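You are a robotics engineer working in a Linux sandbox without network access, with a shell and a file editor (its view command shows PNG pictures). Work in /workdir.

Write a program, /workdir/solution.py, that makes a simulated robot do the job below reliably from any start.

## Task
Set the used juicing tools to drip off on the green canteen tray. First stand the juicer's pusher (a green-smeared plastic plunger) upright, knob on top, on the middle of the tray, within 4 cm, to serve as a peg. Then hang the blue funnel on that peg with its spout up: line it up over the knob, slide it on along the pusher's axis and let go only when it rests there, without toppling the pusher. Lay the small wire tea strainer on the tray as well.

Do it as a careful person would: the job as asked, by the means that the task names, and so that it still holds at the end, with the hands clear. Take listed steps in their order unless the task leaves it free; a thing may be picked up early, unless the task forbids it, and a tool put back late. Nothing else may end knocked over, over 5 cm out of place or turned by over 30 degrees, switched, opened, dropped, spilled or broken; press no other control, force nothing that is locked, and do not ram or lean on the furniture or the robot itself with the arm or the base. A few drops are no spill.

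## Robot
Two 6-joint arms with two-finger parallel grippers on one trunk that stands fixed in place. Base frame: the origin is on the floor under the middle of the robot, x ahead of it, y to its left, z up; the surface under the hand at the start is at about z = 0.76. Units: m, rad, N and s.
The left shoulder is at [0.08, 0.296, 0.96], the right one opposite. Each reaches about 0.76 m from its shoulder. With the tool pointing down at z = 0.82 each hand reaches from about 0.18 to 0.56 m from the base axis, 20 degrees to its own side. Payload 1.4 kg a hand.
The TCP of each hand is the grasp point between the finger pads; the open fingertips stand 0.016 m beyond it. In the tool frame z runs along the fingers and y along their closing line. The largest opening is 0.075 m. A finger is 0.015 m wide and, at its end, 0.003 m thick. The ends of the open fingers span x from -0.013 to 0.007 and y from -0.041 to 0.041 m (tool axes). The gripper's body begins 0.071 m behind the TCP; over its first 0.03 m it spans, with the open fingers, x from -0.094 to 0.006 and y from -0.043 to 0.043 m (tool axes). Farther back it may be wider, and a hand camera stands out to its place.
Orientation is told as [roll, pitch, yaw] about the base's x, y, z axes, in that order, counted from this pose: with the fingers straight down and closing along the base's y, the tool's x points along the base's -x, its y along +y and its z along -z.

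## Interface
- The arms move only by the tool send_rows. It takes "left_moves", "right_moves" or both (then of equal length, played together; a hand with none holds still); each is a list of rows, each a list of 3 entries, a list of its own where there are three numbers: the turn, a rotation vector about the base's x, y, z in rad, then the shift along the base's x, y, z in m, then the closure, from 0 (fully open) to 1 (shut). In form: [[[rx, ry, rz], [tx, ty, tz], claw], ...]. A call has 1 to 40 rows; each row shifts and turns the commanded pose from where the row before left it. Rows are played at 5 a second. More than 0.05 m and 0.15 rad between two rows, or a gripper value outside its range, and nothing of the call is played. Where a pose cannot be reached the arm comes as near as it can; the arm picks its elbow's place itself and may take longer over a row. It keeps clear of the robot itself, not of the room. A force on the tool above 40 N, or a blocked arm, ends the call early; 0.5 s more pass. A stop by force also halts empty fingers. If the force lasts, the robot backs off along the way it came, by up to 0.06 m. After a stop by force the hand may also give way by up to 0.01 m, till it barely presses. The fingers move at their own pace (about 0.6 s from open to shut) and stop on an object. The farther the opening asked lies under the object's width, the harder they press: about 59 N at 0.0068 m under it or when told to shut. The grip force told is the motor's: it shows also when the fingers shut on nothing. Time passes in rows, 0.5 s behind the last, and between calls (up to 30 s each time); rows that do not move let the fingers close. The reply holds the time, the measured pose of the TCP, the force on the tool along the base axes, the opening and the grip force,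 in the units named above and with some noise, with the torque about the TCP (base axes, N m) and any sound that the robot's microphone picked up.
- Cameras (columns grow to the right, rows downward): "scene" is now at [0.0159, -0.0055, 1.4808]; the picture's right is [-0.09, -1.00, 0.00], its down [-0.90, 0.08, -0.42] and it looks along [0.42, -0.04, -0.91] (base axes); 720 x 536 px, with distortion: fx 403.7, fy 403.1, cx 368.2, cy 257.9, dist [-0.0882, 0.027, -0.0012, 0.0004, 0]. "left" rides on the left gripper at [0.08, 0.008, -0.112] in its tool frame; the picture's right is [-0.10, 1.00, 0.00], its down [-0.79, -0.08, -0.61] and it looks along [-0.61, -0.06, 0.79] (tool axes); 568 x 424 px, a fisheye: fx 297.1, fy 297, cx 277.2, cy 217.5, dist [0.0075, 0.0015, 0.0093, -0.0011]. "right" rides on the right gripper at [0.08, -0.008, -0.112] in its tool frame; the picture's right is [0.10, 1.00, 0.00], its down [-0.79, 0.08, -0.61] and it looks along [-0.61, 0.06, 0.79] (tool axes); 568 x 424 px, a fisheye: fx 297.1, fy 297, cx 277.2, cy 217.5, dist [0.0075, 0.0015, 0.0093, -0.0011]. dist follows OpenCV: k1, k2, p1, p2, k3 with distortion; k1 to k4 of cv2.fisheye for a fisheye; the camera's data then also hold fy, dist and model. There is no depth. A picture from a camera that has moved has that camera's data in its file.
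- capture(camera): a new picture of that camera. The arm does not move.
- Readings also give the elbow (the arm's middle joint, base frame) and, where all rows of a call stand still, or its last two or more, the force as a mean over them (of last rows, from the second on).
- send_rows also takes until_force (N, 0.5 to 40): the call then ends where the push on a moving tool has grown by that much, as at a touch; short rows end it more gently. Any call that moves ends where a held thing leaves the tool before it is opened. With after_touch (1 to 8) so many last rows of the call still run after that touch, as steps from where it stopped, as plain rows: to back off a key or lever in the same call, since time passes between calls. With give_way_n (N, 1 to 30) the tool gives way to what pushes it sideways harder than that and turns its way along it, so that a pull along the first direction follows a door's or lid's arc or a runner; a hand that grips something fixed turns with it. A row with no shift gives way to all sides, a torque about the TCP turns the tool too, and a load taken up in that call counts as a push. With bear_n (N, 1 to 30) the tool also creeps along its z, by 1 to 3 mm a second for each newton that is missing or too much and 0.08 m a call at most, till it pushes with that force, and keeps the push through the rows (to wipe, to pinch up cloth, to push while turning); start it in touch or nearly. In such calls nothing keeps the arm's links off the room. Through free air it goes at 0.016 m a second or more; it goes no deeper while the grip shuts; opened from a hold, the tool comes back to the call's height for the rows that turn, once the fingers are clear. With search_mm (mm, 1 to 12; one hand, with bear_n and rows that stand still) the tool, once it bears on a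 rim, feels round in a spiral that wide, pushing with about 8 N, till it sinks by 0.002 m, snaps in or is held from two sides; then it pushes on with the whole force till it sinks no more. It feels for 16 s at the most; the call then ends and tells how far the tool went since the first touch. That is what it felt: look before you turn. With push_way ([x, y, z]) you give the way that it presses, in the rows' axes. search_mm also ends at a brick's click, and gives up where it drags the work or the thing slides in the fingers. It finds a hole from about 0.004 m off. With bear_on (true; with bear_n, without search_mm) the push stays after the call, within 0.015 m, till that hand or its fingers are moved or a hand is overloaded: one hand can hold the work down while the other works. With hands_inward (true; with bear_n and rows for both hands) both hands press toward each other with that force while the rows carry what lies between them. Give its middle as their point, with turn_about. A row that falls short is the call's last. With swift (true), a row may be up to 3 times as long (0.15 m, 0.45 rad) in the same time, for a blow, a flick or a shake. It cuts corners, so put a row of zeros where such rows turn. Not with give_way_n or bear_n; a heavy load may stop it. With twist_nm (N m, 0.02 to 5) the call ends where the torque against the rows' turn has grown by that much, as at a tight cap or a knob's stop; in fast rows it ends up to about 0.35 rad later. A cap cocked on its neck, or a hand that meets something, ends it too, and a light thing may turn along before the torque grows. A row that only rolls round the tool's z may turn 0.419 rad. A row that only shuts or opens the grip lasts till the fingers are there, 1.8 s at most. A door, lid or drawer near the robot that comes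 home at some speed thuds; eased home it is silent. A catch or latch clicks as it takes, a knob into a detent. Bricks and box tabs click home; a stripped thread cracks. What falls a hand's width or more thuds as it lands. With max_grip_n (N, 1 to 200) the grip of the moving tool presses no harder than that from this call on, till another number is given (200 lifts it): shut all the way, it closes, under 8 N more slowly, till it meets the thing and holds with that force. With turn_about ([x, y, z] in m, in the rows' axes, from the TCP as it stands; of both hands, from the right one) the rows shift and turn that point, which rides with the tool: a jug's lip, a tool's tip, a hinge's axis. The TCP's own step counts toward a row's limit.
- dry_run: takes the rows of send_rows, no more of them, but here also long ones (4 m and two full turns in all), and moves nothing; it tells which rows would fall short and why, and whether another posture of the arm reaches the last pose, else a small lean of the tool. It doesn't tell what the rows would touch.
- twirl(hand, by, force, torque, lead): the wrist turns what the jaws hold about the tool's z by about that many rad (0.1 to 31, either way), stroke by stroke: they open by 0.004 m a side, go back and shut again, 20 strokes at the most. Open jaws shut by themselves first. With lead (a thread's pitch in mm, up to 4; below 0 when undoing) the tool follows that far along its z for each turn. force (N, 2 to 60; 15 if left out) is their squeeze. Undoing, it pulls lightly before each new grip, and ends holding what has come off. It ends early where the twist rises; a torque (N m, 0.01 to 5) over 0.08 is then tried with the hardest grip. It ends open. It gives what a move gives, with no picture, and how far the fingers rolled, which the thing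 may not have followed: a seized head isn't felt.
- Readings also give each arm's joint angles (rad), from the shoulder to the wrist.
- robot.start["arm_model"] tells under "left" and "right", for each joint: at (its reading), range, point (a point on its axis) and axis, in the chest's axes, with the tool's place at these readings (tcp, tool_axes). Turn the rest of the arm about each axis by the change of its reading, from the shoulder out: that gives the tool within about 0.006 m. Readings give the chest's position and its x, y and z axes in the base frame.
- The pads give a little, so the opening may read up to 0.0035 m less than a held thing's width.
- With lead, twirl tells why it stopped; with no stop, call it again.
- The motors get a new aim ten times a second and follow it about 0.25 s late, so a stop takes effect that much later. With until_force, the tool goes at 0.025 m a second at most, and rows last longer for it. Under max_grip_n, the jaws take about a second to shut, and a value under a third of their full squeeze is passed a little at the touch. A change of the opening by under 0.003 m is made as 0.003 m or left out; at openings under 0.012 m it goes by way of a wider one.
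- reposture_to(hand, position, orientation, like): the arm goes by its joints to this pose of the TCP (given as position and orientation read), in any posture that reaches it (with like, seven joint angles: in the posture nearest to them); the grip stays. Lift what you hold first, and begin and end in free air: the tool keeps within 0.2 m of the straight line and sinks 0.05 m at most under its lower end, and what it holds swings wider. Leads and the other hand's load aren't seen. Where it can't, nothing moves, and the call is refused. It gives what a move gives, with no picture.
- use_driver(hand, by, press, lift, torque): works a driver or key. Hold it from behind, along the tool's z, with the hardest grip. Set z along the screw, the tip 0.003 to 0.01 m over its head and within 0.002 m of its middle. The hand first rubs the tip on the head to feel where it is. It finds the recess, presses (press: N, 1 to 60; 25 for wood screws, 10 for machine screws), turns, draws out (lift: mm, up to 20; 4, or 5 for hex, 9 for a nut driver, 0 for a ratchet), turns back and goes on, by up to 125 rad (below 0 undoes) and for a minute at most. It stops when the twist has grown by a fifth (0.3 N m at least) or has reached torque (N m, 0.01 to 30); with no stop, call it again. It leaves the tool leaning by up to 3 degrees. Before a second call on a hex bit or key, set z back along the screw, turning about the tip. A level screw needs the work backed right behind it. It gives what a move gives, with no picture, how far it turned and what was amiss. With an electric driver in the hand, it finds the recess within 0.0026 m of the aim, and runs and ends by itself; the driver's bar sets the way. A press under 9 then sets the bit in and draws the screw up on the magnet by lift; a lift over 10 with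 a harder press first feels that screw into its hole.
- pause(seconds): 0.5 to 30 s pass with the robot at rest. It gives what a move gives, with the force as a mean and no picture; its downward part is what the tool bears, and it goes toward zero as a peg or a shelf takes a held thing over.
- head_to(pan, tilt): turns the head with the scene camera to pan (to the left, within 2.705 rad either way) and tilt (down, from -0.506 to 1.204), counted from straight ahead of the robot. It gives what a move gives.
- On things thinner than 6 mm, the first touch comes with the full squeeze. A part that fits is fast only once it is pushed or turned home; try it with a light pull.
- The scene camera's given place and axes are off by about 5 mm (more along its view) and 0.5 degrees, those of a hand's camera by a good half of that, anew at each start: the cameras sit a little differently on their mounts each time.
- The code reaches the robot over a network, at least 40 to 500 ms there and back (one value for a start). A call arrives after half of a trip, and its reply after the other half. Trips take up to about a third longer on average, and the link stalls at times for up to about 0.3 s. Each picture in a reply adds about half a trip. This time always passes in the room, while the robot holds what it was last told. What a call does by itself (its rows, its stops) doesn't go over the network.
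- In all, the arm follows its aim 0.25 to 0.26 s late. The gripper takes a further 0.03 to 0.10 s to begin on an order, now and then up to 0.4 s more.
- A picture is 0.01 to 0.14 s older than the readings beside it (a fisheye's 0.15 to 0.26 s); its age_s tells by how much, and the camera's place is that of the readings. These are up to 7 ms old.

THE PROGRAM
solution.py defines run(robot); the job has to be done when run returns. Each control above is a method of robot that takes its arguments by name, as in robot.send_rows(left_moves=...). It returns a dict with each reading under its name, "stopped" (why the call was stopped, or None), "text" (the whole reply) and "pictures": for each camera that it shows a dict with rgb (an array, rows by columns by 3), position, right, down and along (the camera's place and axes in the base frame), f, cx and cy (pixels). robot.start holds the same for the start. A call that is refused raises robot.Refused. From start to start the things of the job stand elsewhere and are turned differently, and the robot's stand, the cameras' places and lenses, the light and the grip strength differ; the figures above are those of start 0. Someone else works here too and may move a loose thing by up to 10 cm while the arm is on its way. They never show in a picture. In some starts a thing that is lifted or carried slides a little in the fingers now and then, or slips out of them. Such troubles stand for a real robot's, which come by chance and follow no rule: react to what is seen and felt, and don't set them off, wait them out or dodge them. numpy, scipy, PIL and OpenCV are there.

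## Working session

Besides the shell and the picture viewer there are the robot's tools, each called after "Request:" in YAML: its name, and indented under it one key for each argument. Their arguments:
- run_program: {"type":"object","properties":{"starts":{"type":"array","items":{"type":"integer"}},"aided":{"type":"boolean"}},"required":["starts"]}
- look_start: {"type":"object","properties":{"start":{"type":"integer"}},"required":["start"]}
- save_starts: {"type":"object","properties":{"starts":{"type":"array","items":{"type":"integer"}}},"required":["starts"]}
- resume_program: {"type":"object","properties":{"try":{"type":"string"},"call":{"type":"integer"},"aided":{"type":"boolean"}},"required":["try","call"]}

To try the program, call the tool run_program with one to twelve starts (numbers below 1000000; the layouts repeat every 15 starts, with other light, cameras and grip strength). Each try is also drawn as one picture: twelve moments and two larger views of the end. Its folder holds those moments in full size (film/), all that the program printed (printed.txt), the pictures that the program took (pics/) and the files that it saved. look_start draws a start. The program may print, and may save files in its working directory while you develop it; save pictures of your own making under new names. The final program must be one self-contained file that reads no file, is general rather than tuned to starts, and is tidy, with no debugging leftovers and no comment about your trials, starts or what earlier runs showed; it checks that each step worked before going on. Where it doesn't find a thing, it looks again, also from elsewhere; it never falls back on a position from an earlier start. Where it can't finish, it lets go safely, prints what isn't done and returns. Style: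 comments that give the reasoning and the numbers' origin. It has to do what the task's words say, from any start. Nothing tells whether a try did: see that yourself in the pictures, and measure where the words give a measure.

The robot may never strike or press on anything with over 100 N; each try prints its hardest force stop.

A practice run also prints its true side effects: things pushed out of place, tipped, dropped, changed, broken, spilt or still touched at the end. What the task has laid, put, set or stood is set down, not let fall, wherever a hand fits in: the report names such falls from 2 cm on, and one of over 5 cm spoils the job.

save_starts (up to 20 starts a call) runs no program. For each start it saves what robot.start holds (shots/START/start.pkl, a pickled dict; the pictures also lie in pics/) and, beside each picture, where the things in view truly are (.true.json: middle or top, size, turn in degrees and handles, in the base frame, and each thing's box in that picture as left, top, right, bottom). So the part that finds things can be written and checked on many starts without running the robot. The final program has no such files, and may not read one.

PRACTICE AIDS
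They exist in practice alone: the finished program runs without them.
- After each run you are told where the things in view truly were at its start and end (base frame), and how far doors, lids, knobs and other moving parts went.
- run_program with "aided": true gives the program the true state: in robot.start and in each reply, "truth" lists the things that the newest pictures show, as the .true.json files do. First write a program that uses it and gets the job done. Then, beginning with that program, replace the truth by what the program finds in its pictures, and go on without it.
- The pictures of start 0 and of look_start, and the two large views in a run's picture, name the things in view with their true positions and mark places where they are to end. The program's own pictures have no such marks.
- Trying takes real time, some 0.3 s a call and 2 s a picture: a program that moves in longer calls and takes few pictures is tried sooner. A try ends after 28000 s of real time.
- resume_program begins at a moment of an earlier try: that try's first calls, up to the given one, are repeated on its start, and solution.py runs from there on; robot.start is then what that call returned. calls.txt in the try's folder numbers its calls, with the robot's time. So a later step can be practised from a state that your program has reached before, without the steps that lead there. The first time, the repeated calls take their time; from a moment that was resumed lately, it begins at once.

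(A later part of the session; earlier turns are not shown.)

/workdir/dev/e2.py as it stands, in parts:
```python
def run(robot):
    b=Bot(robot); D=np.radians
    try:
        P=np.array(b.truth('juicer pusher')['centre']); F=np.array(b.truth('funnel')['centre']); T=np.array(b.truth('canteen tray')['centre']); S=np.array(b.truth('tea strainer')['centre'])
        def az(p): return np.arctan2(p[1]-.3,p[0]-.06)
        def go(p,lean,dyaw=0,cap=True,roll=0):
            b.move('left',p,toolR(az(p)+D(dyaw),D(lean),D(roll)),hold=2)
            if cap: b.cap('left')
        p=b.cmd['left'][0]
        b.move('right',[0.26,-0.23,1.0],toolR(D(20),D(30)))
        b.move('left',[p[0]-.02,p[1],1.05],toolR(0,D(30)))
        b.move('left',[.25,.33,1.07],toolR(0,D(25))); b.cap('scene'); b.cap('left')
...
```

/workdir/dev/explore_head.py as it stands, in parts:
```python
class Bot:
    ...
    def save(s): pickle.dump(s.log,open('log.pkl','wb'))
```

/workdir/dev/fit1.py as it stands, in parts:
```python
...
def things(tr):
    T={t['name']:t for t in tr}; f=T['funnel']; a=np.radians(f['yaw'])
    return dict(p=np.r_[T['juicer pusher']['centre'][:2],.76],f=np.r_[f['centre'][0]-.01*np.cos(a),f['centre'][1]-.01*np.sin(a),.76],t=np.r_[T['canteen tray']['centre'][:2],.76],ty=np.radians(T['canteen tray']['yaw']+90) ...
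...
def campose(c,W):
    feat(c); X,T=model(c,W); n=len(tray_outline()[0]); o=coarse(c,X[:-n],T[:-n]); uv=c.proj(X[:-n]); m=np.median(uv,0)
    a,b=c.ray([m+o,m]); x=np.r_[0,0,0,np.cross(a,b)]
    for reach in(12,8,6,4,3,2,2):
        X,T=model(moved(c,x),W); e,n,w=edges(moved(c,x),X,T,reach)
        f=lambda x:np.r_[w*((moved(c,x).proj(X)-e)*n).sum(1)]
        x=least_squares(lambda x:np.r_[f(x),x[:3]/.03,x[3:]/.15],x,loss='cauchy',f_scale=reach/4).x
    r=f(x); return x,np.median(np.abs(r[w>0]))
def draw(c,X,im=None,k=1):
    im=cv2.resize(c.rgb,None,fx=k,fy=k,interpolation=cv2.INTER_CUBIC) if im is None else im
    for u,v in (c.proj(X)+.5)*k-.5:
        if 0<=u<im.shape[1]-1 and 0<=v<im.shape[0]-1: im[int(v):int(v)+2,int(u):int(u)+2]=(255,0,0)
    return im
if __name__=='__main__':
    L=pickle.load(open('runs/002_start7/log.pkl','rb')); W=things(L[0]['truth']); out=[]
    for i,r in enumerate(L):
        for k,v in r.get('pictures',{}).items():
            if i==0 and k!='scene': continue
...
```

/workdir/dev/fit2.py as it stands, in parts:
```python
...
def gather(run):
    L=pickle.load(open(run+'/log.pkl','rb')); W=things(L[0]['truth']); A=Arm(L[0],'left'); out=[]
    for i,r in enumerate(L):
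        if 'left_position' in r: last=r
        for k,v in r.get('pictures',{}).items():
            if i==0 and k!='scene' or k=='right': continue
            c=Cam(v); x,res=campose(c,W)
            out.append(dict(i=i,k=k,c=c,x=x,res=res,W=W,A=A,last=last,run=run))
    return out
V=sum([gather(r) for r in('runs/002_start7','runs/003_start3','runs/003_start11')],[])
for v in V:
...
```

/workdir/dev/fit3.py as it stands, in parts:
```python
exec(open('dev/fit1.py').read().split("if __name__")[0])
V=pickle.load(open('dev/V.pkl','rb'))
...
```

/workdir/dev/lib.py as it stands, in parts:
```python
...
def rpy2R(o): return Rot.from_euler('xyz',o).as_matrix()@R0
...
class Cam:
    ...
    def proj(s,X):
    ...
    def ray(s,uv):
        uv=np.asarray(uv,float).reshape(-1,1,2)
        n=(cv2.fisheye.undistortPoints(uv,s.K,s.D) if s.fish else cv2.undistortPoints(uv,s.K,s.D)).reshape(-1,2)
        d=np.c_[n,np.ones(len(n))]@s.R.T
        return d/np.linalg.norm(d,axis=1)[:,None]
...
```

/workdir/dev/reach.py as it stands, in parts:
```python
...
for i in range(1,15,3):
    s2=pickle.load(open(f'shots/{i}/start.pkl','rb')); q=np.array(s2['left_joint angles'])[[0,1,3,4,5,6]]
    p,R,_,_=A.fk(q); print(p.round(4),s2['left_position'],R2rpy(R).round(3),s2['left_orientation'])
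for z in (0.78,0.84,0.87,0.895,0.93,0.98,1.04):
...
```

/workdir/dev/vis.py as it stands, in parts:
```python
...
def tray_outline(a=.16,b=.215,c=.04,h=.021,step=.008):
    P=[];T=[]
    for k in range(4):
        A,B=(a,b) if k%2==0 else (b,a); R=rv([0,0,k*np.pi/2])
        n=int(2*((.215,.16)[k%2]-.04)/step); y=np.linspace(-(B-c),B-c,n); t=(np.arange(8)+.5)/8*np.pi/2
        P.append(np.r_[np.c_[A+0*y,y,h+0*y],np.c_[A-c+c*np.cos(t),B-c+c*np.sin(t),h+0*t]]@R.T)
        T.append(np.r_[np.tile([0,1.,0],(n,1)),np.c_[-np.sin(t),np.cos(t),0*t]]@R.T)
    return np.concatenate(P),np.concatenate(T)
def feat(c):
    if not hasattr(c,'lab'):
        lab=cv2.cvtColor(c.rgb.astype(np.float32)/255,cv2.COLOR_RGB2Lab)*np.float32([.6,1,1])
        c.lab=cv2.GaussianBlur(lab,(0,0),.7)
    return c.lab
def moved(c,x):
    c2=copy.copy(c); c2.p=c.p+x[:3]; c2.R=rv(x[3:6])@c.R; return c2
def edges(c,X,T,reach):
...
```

View /workdir/dev/m.png

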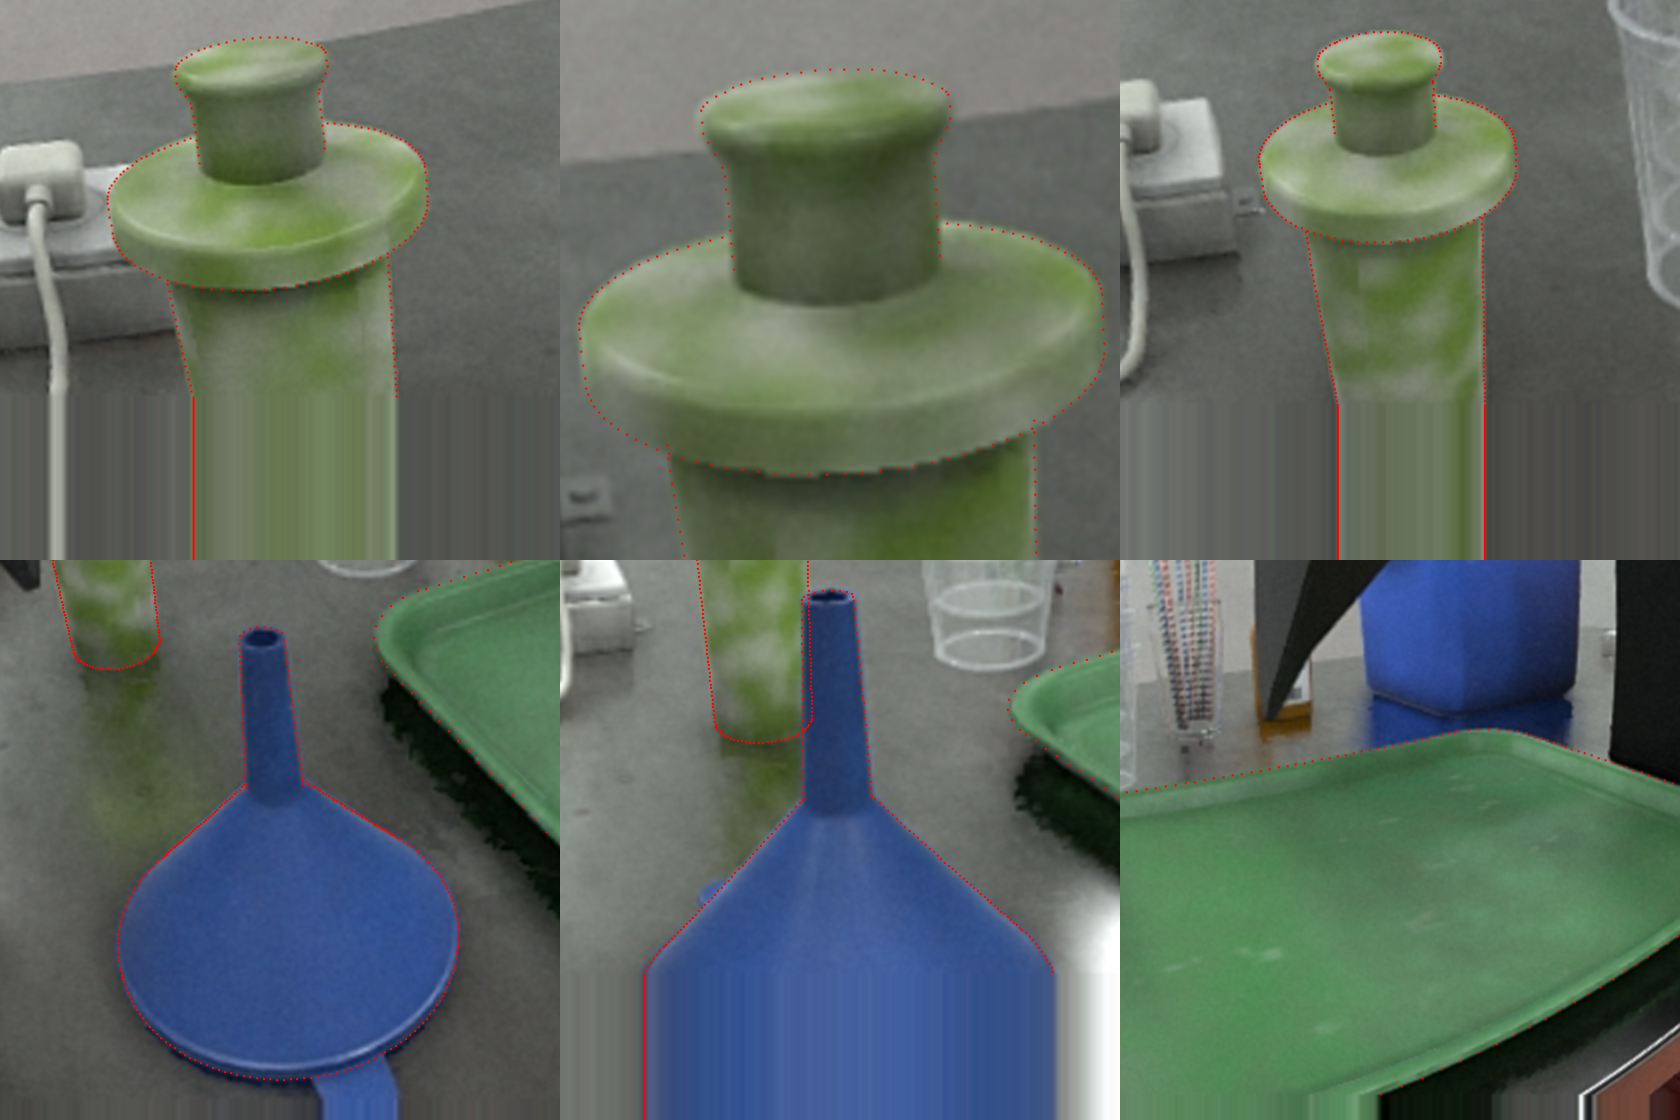

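```bash
cd /workdir; cat > dev/z2.py <<'E'
exec(open('dev/fit1.py').read().split("if __name__")[0])
L=pickle.load(open('runs/003_start11/log.pkl','rb'))
ims=[]
for i in (29,42,40):
    v=L[i]['pictures']['left']; im=(255*(v['rgb']/255.)**.6).astype(np.uint8)[150:424,80:500]
    im=cv2.resize(im,None,fx=2,fy=2,interpolation=cv2.INTER_CUBIC)
    for u in range(100,500,50): cv2.line(im,((u-80)*2,0),((u-80)*2,8),(255,0,0)); cv2.putText(im,str(u),((u-80)*2,20),0,.4,(255,0,0))
    for u in range(200,424,50): cv2.line(im,(0,(u-150)*2),(8,(u-150)*2),(255,0,0)); cv2.putText(im,str(u),(10,(u-150)*2),0,.4,(255,0,0))
    ims.append(im)
v=L[36]['pictures']['right']; im=(255*(v['rgb']/255.)**.6).astype(np.uint8)[::-1,::-1][80:290,130:450]
ims.append(cv2.resize(im,(840,548),interpolation=cv2.INTER_CUBIC))
Image.fromarray(np.vstack([np.hstack(ims[:2]),np.hstack(ims[2:])])).save('dev/m.png')
# camera mount in tool frame
r=L[28]; c=Cam(L[29]['pictures']['left']); R=rpy2R(r['left_orientation']); print((c.p-r['left_position'])@R, R.T@c.R)
for P in ([0.007,.0375,.016],[-.013,.0375,.016],[0.007,-.0375,.016],[-.013,-.0375,.016],[0,0,0]): print(P,c.proj(np.array(r['left_position'])+R@P))
E
python3 dev/z2.py
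```

```text
[ 0.08035504  0.00815518 -0.11205334] [[-9.75004635e-02 -7.86238755e-01 -6.10182169e-01]
 [ 9.95235298e-01 -7.66558166e-02 -6.02543484e-02]
 [ 6.00291442e-04 -6.13149660e-01  7.89966540e-01]]
[0.007, 0.0375, 0.016] [350.21177562 171.2430176 ]
[-0.013, 0.0375, 0.016] [348.70473605 203.78274565]
[0.007, -0.0375, 0.016] [202.73634412 183.7149527 ]
[-0.013, -0.0375, 0.016] [211.31540263 214.56319693]
[0, 0, 0] [276.73873711 206.95735795]
```

View /workdir/dev/m.png

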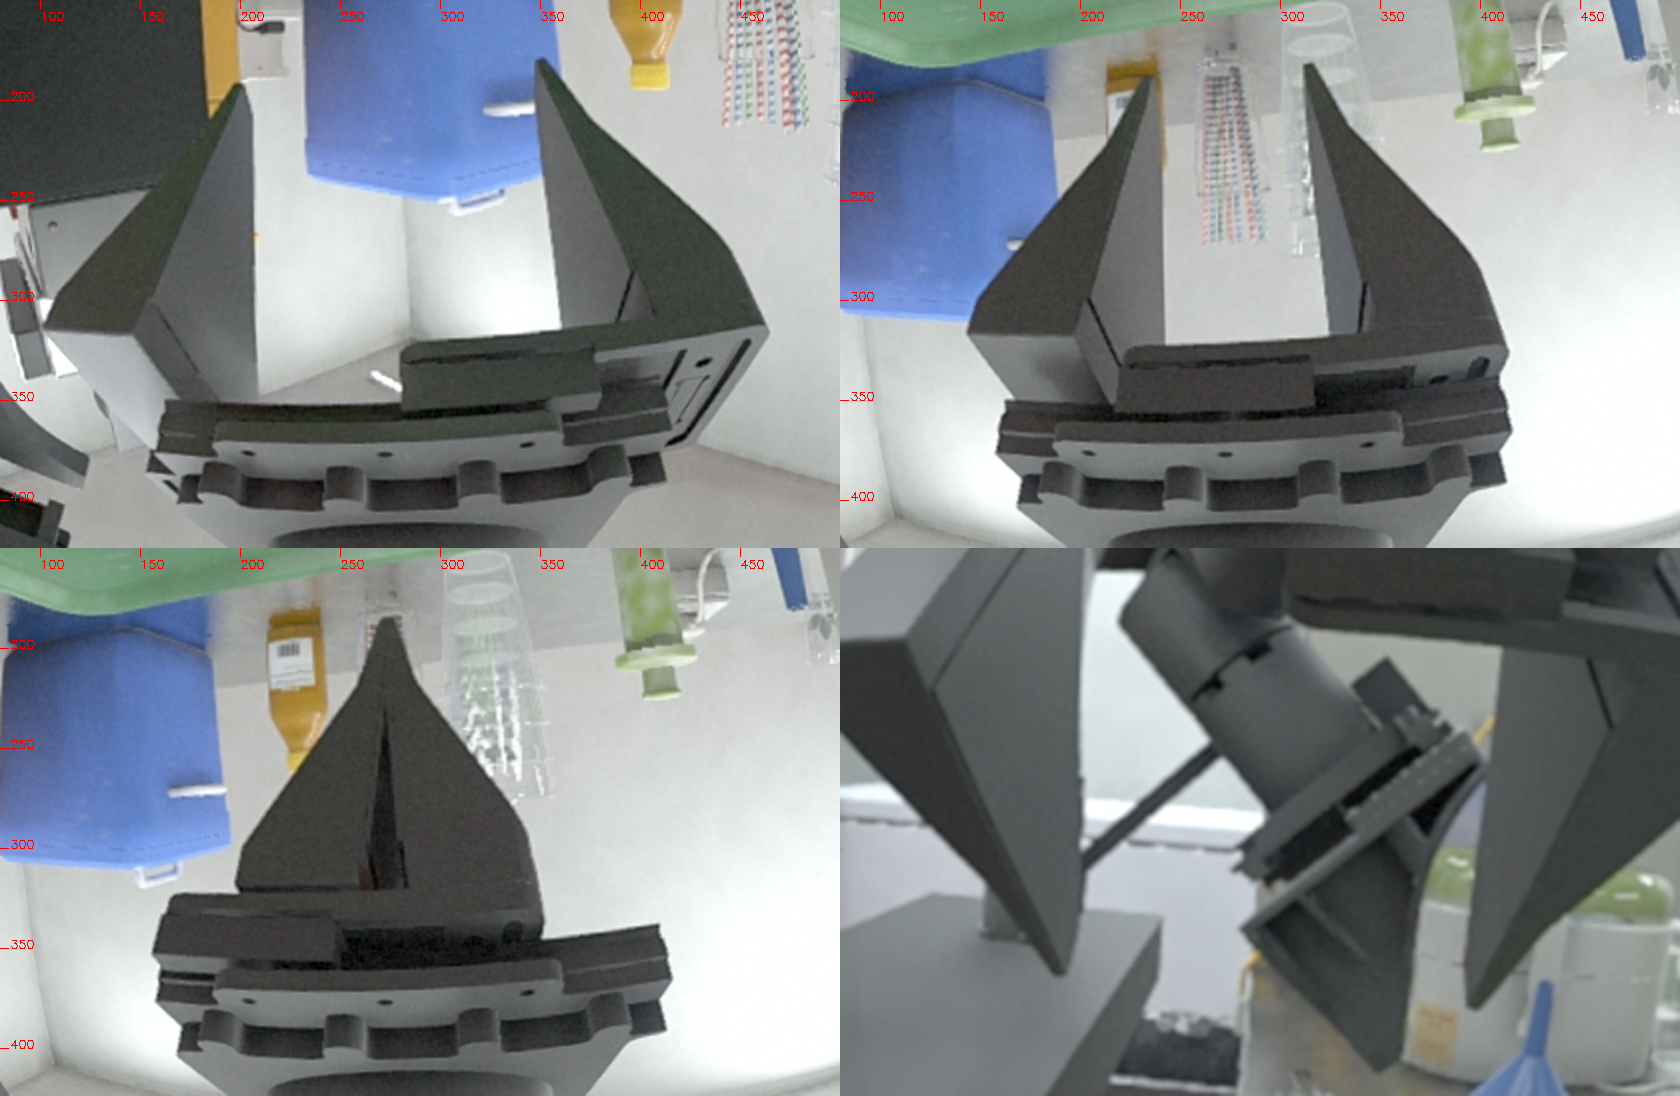

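```bash
cd /workdir; cat > dev/fit4.py <<'E'
exec(open('dev/fit1.py').read().split("if __name__")[0])
def toolcam(r,v):
    c=Cam(v); feat(c); R=rpy2R(r['left_orientation']); c.p=(c.p-r['left_position'])@R; c.R=R.T@c.R; return c
V=[]
for i in range(15):
    s=pickle.load(open(f'shots/{i}/start.pkl','rb')); V.append((i,toolcam(s,s['pictures']['left']),s['left_grip_width']))
for run,st in(('runs/003_start11',11),('runs/003_start3',3),('runs/002_start7',7)):
    L=pickle.load(open(run+'/log.pkl','rb'))
    for i,r in enumerate(L):
        if 'left_position' in r: last=r
        if 'left' in r.get('pictures',{}) and (last['left_grip_width']<.07 or i in(29,25,13)): V.append((st,toolcam(last,r['pictures']['left']),last['left_grip_width']))
c=[v for v in V if v[0]==11][0][1]
def bp(uv,ax,val):
    d=c.ray(uv); return c.p+d*((val-c.p[ax])/d[:,ax])[:,None]
np.set_printoptions(precision=4,suppress=True,linewidth=200)
print(bp([(197,193),(187.5,211),(109,296.5),(103.5,312.5)],0,.004)); print(bp([(352.5,180),(372.5,207.5),(444,272.5),(464,314)],0,.004))
print(bp([(202.5,195),(206.5,217.5),(209,347.5)],1,-.0375)); print(bp([(348,182.5),(350,202.5),(360.5,311)],1,.0375))
# params: outer polyline (x,dy,z)*3, inner polyline (x,z)*3 with dy
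s=np.array([.003,.0025,.0145, .004,.007,-.006, .005,.021,-.047,  -.006,0,.0145, -.018,0,.006, -.07,0,-.03])
def model(s,w):
    P=s.reshape(6,3); X=[];T=[]
    for sg in(1,-1):
        Q=(P+[0,w/2,0])*[1,sg,1]
        segs=[(Q[0],Q[1],8),(Q[1],Q[2],14)]+([(Q[3],Q[4],4),(Q[4],Q[5],14)] if w>.02 else [])+[(Q[0],Q[0]-[0,sg*P[0,1],0],1)]
        for a,b,n in segs:
            X.append(a+(b-a)*((np.arange(n)+.5)/n)[:,None]); T.append(np.tile((b-a)/np.linalg.norm(b-a),(n,1)))
    return np.concatenate(X),np.concatenate(T)
x=np.zeros((15,6))
for reach in(12,10,8,6,4,3,3,2,2,2):
    E=[edges(moved(c,x[i]),*model(s,w),reach) for i,c,w in V]; s0=s.copy()
    def f(p):
        s=p[:18]; x=p[18:].reshape(15,6)
        r=np.concatenate([wt*((moved(c,x[i]).proj(model(s,w)[0])-e)*n).sum(1) for (i,c,w),(e,n,wt) in zip(V,E)])
        k=reach/4; r=np.sign(r)*k*np.sqrt(np.log1p((r/k)**2))
        return np.r_[r/.5,(s-s0)/np.array([.003]*9+[.003,.0002,.003]*3),(x/[.002,.002,.002,.005,.005,.005]).ravel()]
    p=least_squares(f,np.r_[s,x.ravel()],max_nfev=6,x_scale=.001).x; s=p[:18]; x=p[18:].reshape(15,6)
    print(reach,np.median(np.abs(f(p)))*.5,s*1e3)
print(np.c_[x[:,:3]*1e3,np.degrees(x[:,3:])].round(1))
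out=[draw(moved(c,x[i]),model(s,w)[0])[150:360,80:480] for i,c,w in V[:20]]
Image.fromarray(np.vstack([np.hstack(out[4*k:4*k+4]) for k in range(5)])).save('dev/m.png')
E
time python3 dev/fit4.py
```

```text
[[ 0.004  -0.0397  0.0123]
 [ 0.004  -0.0411 -0.0029]
 [ 0.004  -0.0619 -0.0535]
 [ 0.004  -0.0613 -0.0609]]
[[ 0.004   0.0385  0.0123]
 [ 0.004   0.0425 -0.0113]
 [ 0.004   0.0592 -0.0515]
 [ 0.004   0.0595 -0.0694]]
[[ 0.0019 -0.0375  0.0132]
 [-0.01   -0.0375  0.0096]
 [-0.0486 -0.0375 -0.0449]]
[[-0.0006  0.0375  0.0177]
 [-0.0084  0.0375  0.0108]
 [-0.0431  0.0375 -0.0318]]
12 0.4244218906982255 [  7.1658   1.7542  14.2785   7.2277   8.1804 -16.0763   8.2754  26.5743 -64.6029  -5.6649  -0.1172  16.6569   9.7041   0.1121  21.575  -95.8997   1.7759 -61.6395]
10 0.4678291915737407 [   8.3829    1.5902   13.6465    7.8674    6.7046  -11.3671   11.6265   43.3875 -110.8204   -3.9894   -0.2352   15.2405   -9.1235   -0.2008   12.4846  -86.0383    1.9257  -74.562 ]
8 0.27337498834666113 [   8.2073    1.766    11.5538    7.9884    6.6021  -14.3382   10.1244   44.2379 -111.861    -2.937    -0.2608   13.9052   -9.7149   -0.2169    8.2907  -81.2526    2.0657  -80.1224]
6 0.20827759321519076 [   8.4115    1.7655   10.9212    8.1915    6.5538  -14.8549   10.1772   44.2086 -111.9677   -2.8769   -0.2742   13.6186  -12.1092   -0.1986    5.1306  -79.4506    2.2811  -80.5133]
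4 0.16640142053806184 [   8.3901    1.772    10.8529    8.339     6.4742  -15.0697    9.8484   44.5139 -111.6989   -2.7269   -0.2953   13.6461  -13.7338   -0.1646    2.9813  -78.9858    2.4016  -80.1906]
3 0.14806911310997706 [   8.3703    1.7679   10.8421    8.3548    6.46    -15.1403    9.7582   44.666  -111.7162   -2.773    -0.3035   13.6705  -15.0139   -0.1568    1.2971  -78.6442    2.5317  -79.5492]
3 0.15005326687705828 [   8.3559    1.7705   10.8189    8.3165    6.4655  -15.1353    9.8353   44.6285 -111.7248   -2.8425   -0.3013   13.715   -15.8368   -0.1641    0.1206  -78.5113    2.6486  -78.7941]
2 0.12248751416581695 [   8.3835    1.7446   10.6932    8.2815    6.4913  -15.1806    9.8026   44.761  -111.6267   -2.8325   -0.3092   13.6988  -16.2258   -0.1893   -0.6474  -78.5018    2.755   -78.0045]
2 0.12476459399144978 [   8.381     1.7374   10.6691    8.2823    6.496   -15.2764    9.7044   44.9103 -111.5836   -2.8265   -0.3225   13.629   -16.3149   -0.196    -0.8232  -78.3871    2.8526  -77.2829]
2 0.1219135279500774 [   8.3603    1.7494   10.7111    8.2968    6.4925  -15.3172    9.6209   44.9957 -111.5417   -2.8229   -0.3301   13.6199  -16.3998   -0.2028   -0.9692  -78.3319    2.9062  -76.8509]
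[[-2.4 -0.2  0.6 -0.1  0.   0. ]
 [-3.  -2.1  2.6 -0.  -0.2  0.1]
 [-0.2 -1.4 -2.2  0.   0.  -0. ]
 [-2.4  0.2 -0.3 -0.3  0.2  0.2]
 [ 0.2 -0.4  2.  -0.2 -0.1  0.3]
 [-2.  -0.4 -0.4 -0.2 -0.   0.1]
 [-1.1  2.5  3.6 -0.2  0.1 -0.1]
 [ 2.   1.7 -1.6 -0.4 -0.2  0.3]
 [ 1.6  0.7 -3.8  0.1  0.1 -0. ]
 [-1.2  0.4  0.8 -0.2 -0.   0.1]
 [-0.4 -2.6  0.8 -0.1 -0.   0.1]
 [ 2.8  1.1 -1.7 -0.   0.2 -0. ]
 [ 2.1 -3.1  0.8  0.1  0.1  0. ]
 [ 1.3  0.3 -0.7 -0.1  0.  -0. ]
 [ 2.8 -1.9 -0.8 -0.1 -0.2  0.1]]
real	0m33.674s
user	0m39.428s
sys	0m0.278s
```

View /workdir/dev/m.png

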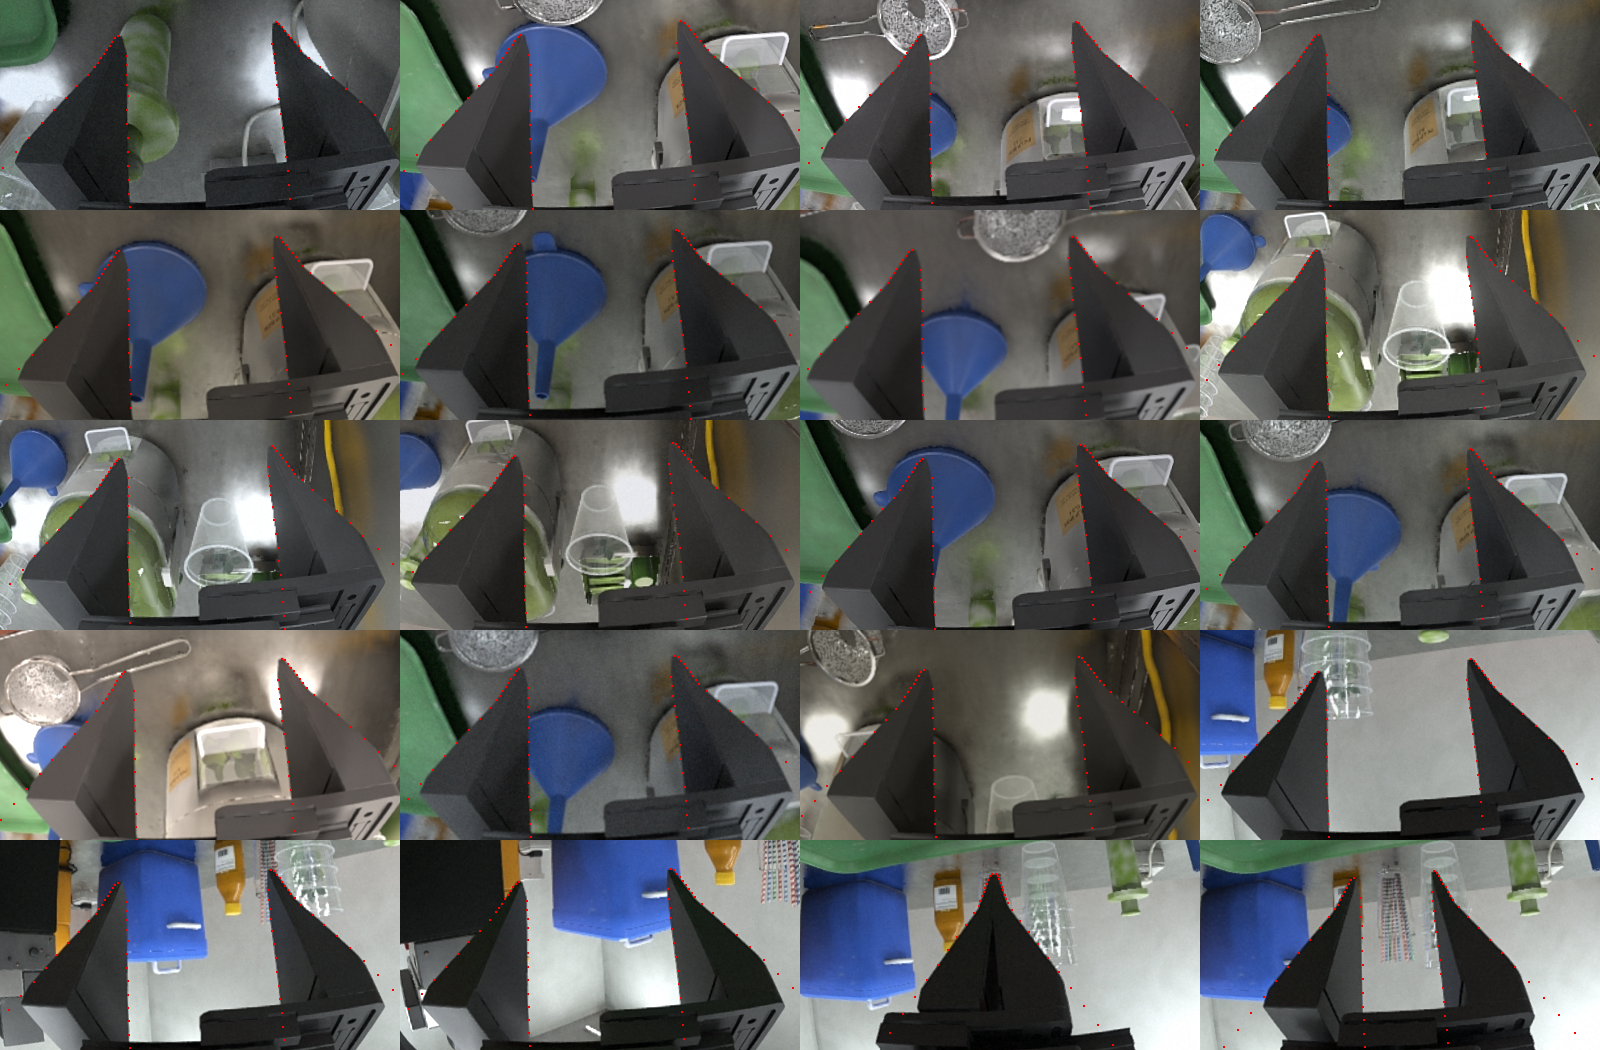

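```bash
cd /workdir; cat > dev/fit5.py <<'E'
exec(open('dev/fit1.py').read().split("if __name__")[0])
PUSH=np.array([(0,0),(.022,0),(.023,.0015),(.0255,.1085),(.035,.1085),(.035,.1165),(.0137,.1215),(.0137,.1366),(.0162,.142),(.0162,.1445),(.0136,.146),(0,.146)])
FUN=np.array([(0,0),(.0575,0),(.0575,.005),(.0084,.0714),(.0058,.125),(0,.125)])
tray_outline.__defaults__=(.16,.215,.052,.0193,.008)
out=[]
for run,ids in(('runs/003_start3',(48,50,52)),('runs/003_start11',(48,50,52))):
  L=pickle.load(open(run+'/log.pkl','rb')); W=things(L[0]['truth'])
  for i in ids:
    t=[t for t in L[i]['truth'] if t['name']=='tea strainer'][0]
    c=Cam(L[i]['pictures']['left']); x,res=campose(c,W); c=moved(c,x)
    a=np.radians(t['yaw']); e=-np.array([np.cos(a),np.sin(a),0]); n=np.array([-e[1],e[0],0]); al=np.arctan(.24)
    o=np.r_[t['centre'][:2],.774+.04*.24]; eu=e*np.cos(al)-[0,0,np.sin(al)]
    U,Vv=np.meshgrid(np.arange(-.105,.105,.00025),np.arange(-.04,.04,.00025))
    q=c.proj(o+U[...,None]*eu+Vv[...,None]*n).astype(np.float32); im=cv2.remap(c.rgb,q[...,0],q[...,1],cv2.INTER_CUBIC)
    for u in range(-100,101,10): cv2.line(im,((u+105)*4,0),((u+105)*4,8),(255,0,0)); cv2.putText(im,str(u),((u+105)*4-10,20),0,.35,(255,0,0))
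    for u in range(-30,31,10): cv2.line(im,(0,(u+40)*4),(8,(u+40)*4),(255,0,0))
    out.append(im)
Image.fromarray(np.hstack([np.vstack(out[:3]),np.vstack(out[3:])])).save('dev/m.png')
E
python3 dev/fit5.py
```

```text
(no output)
```

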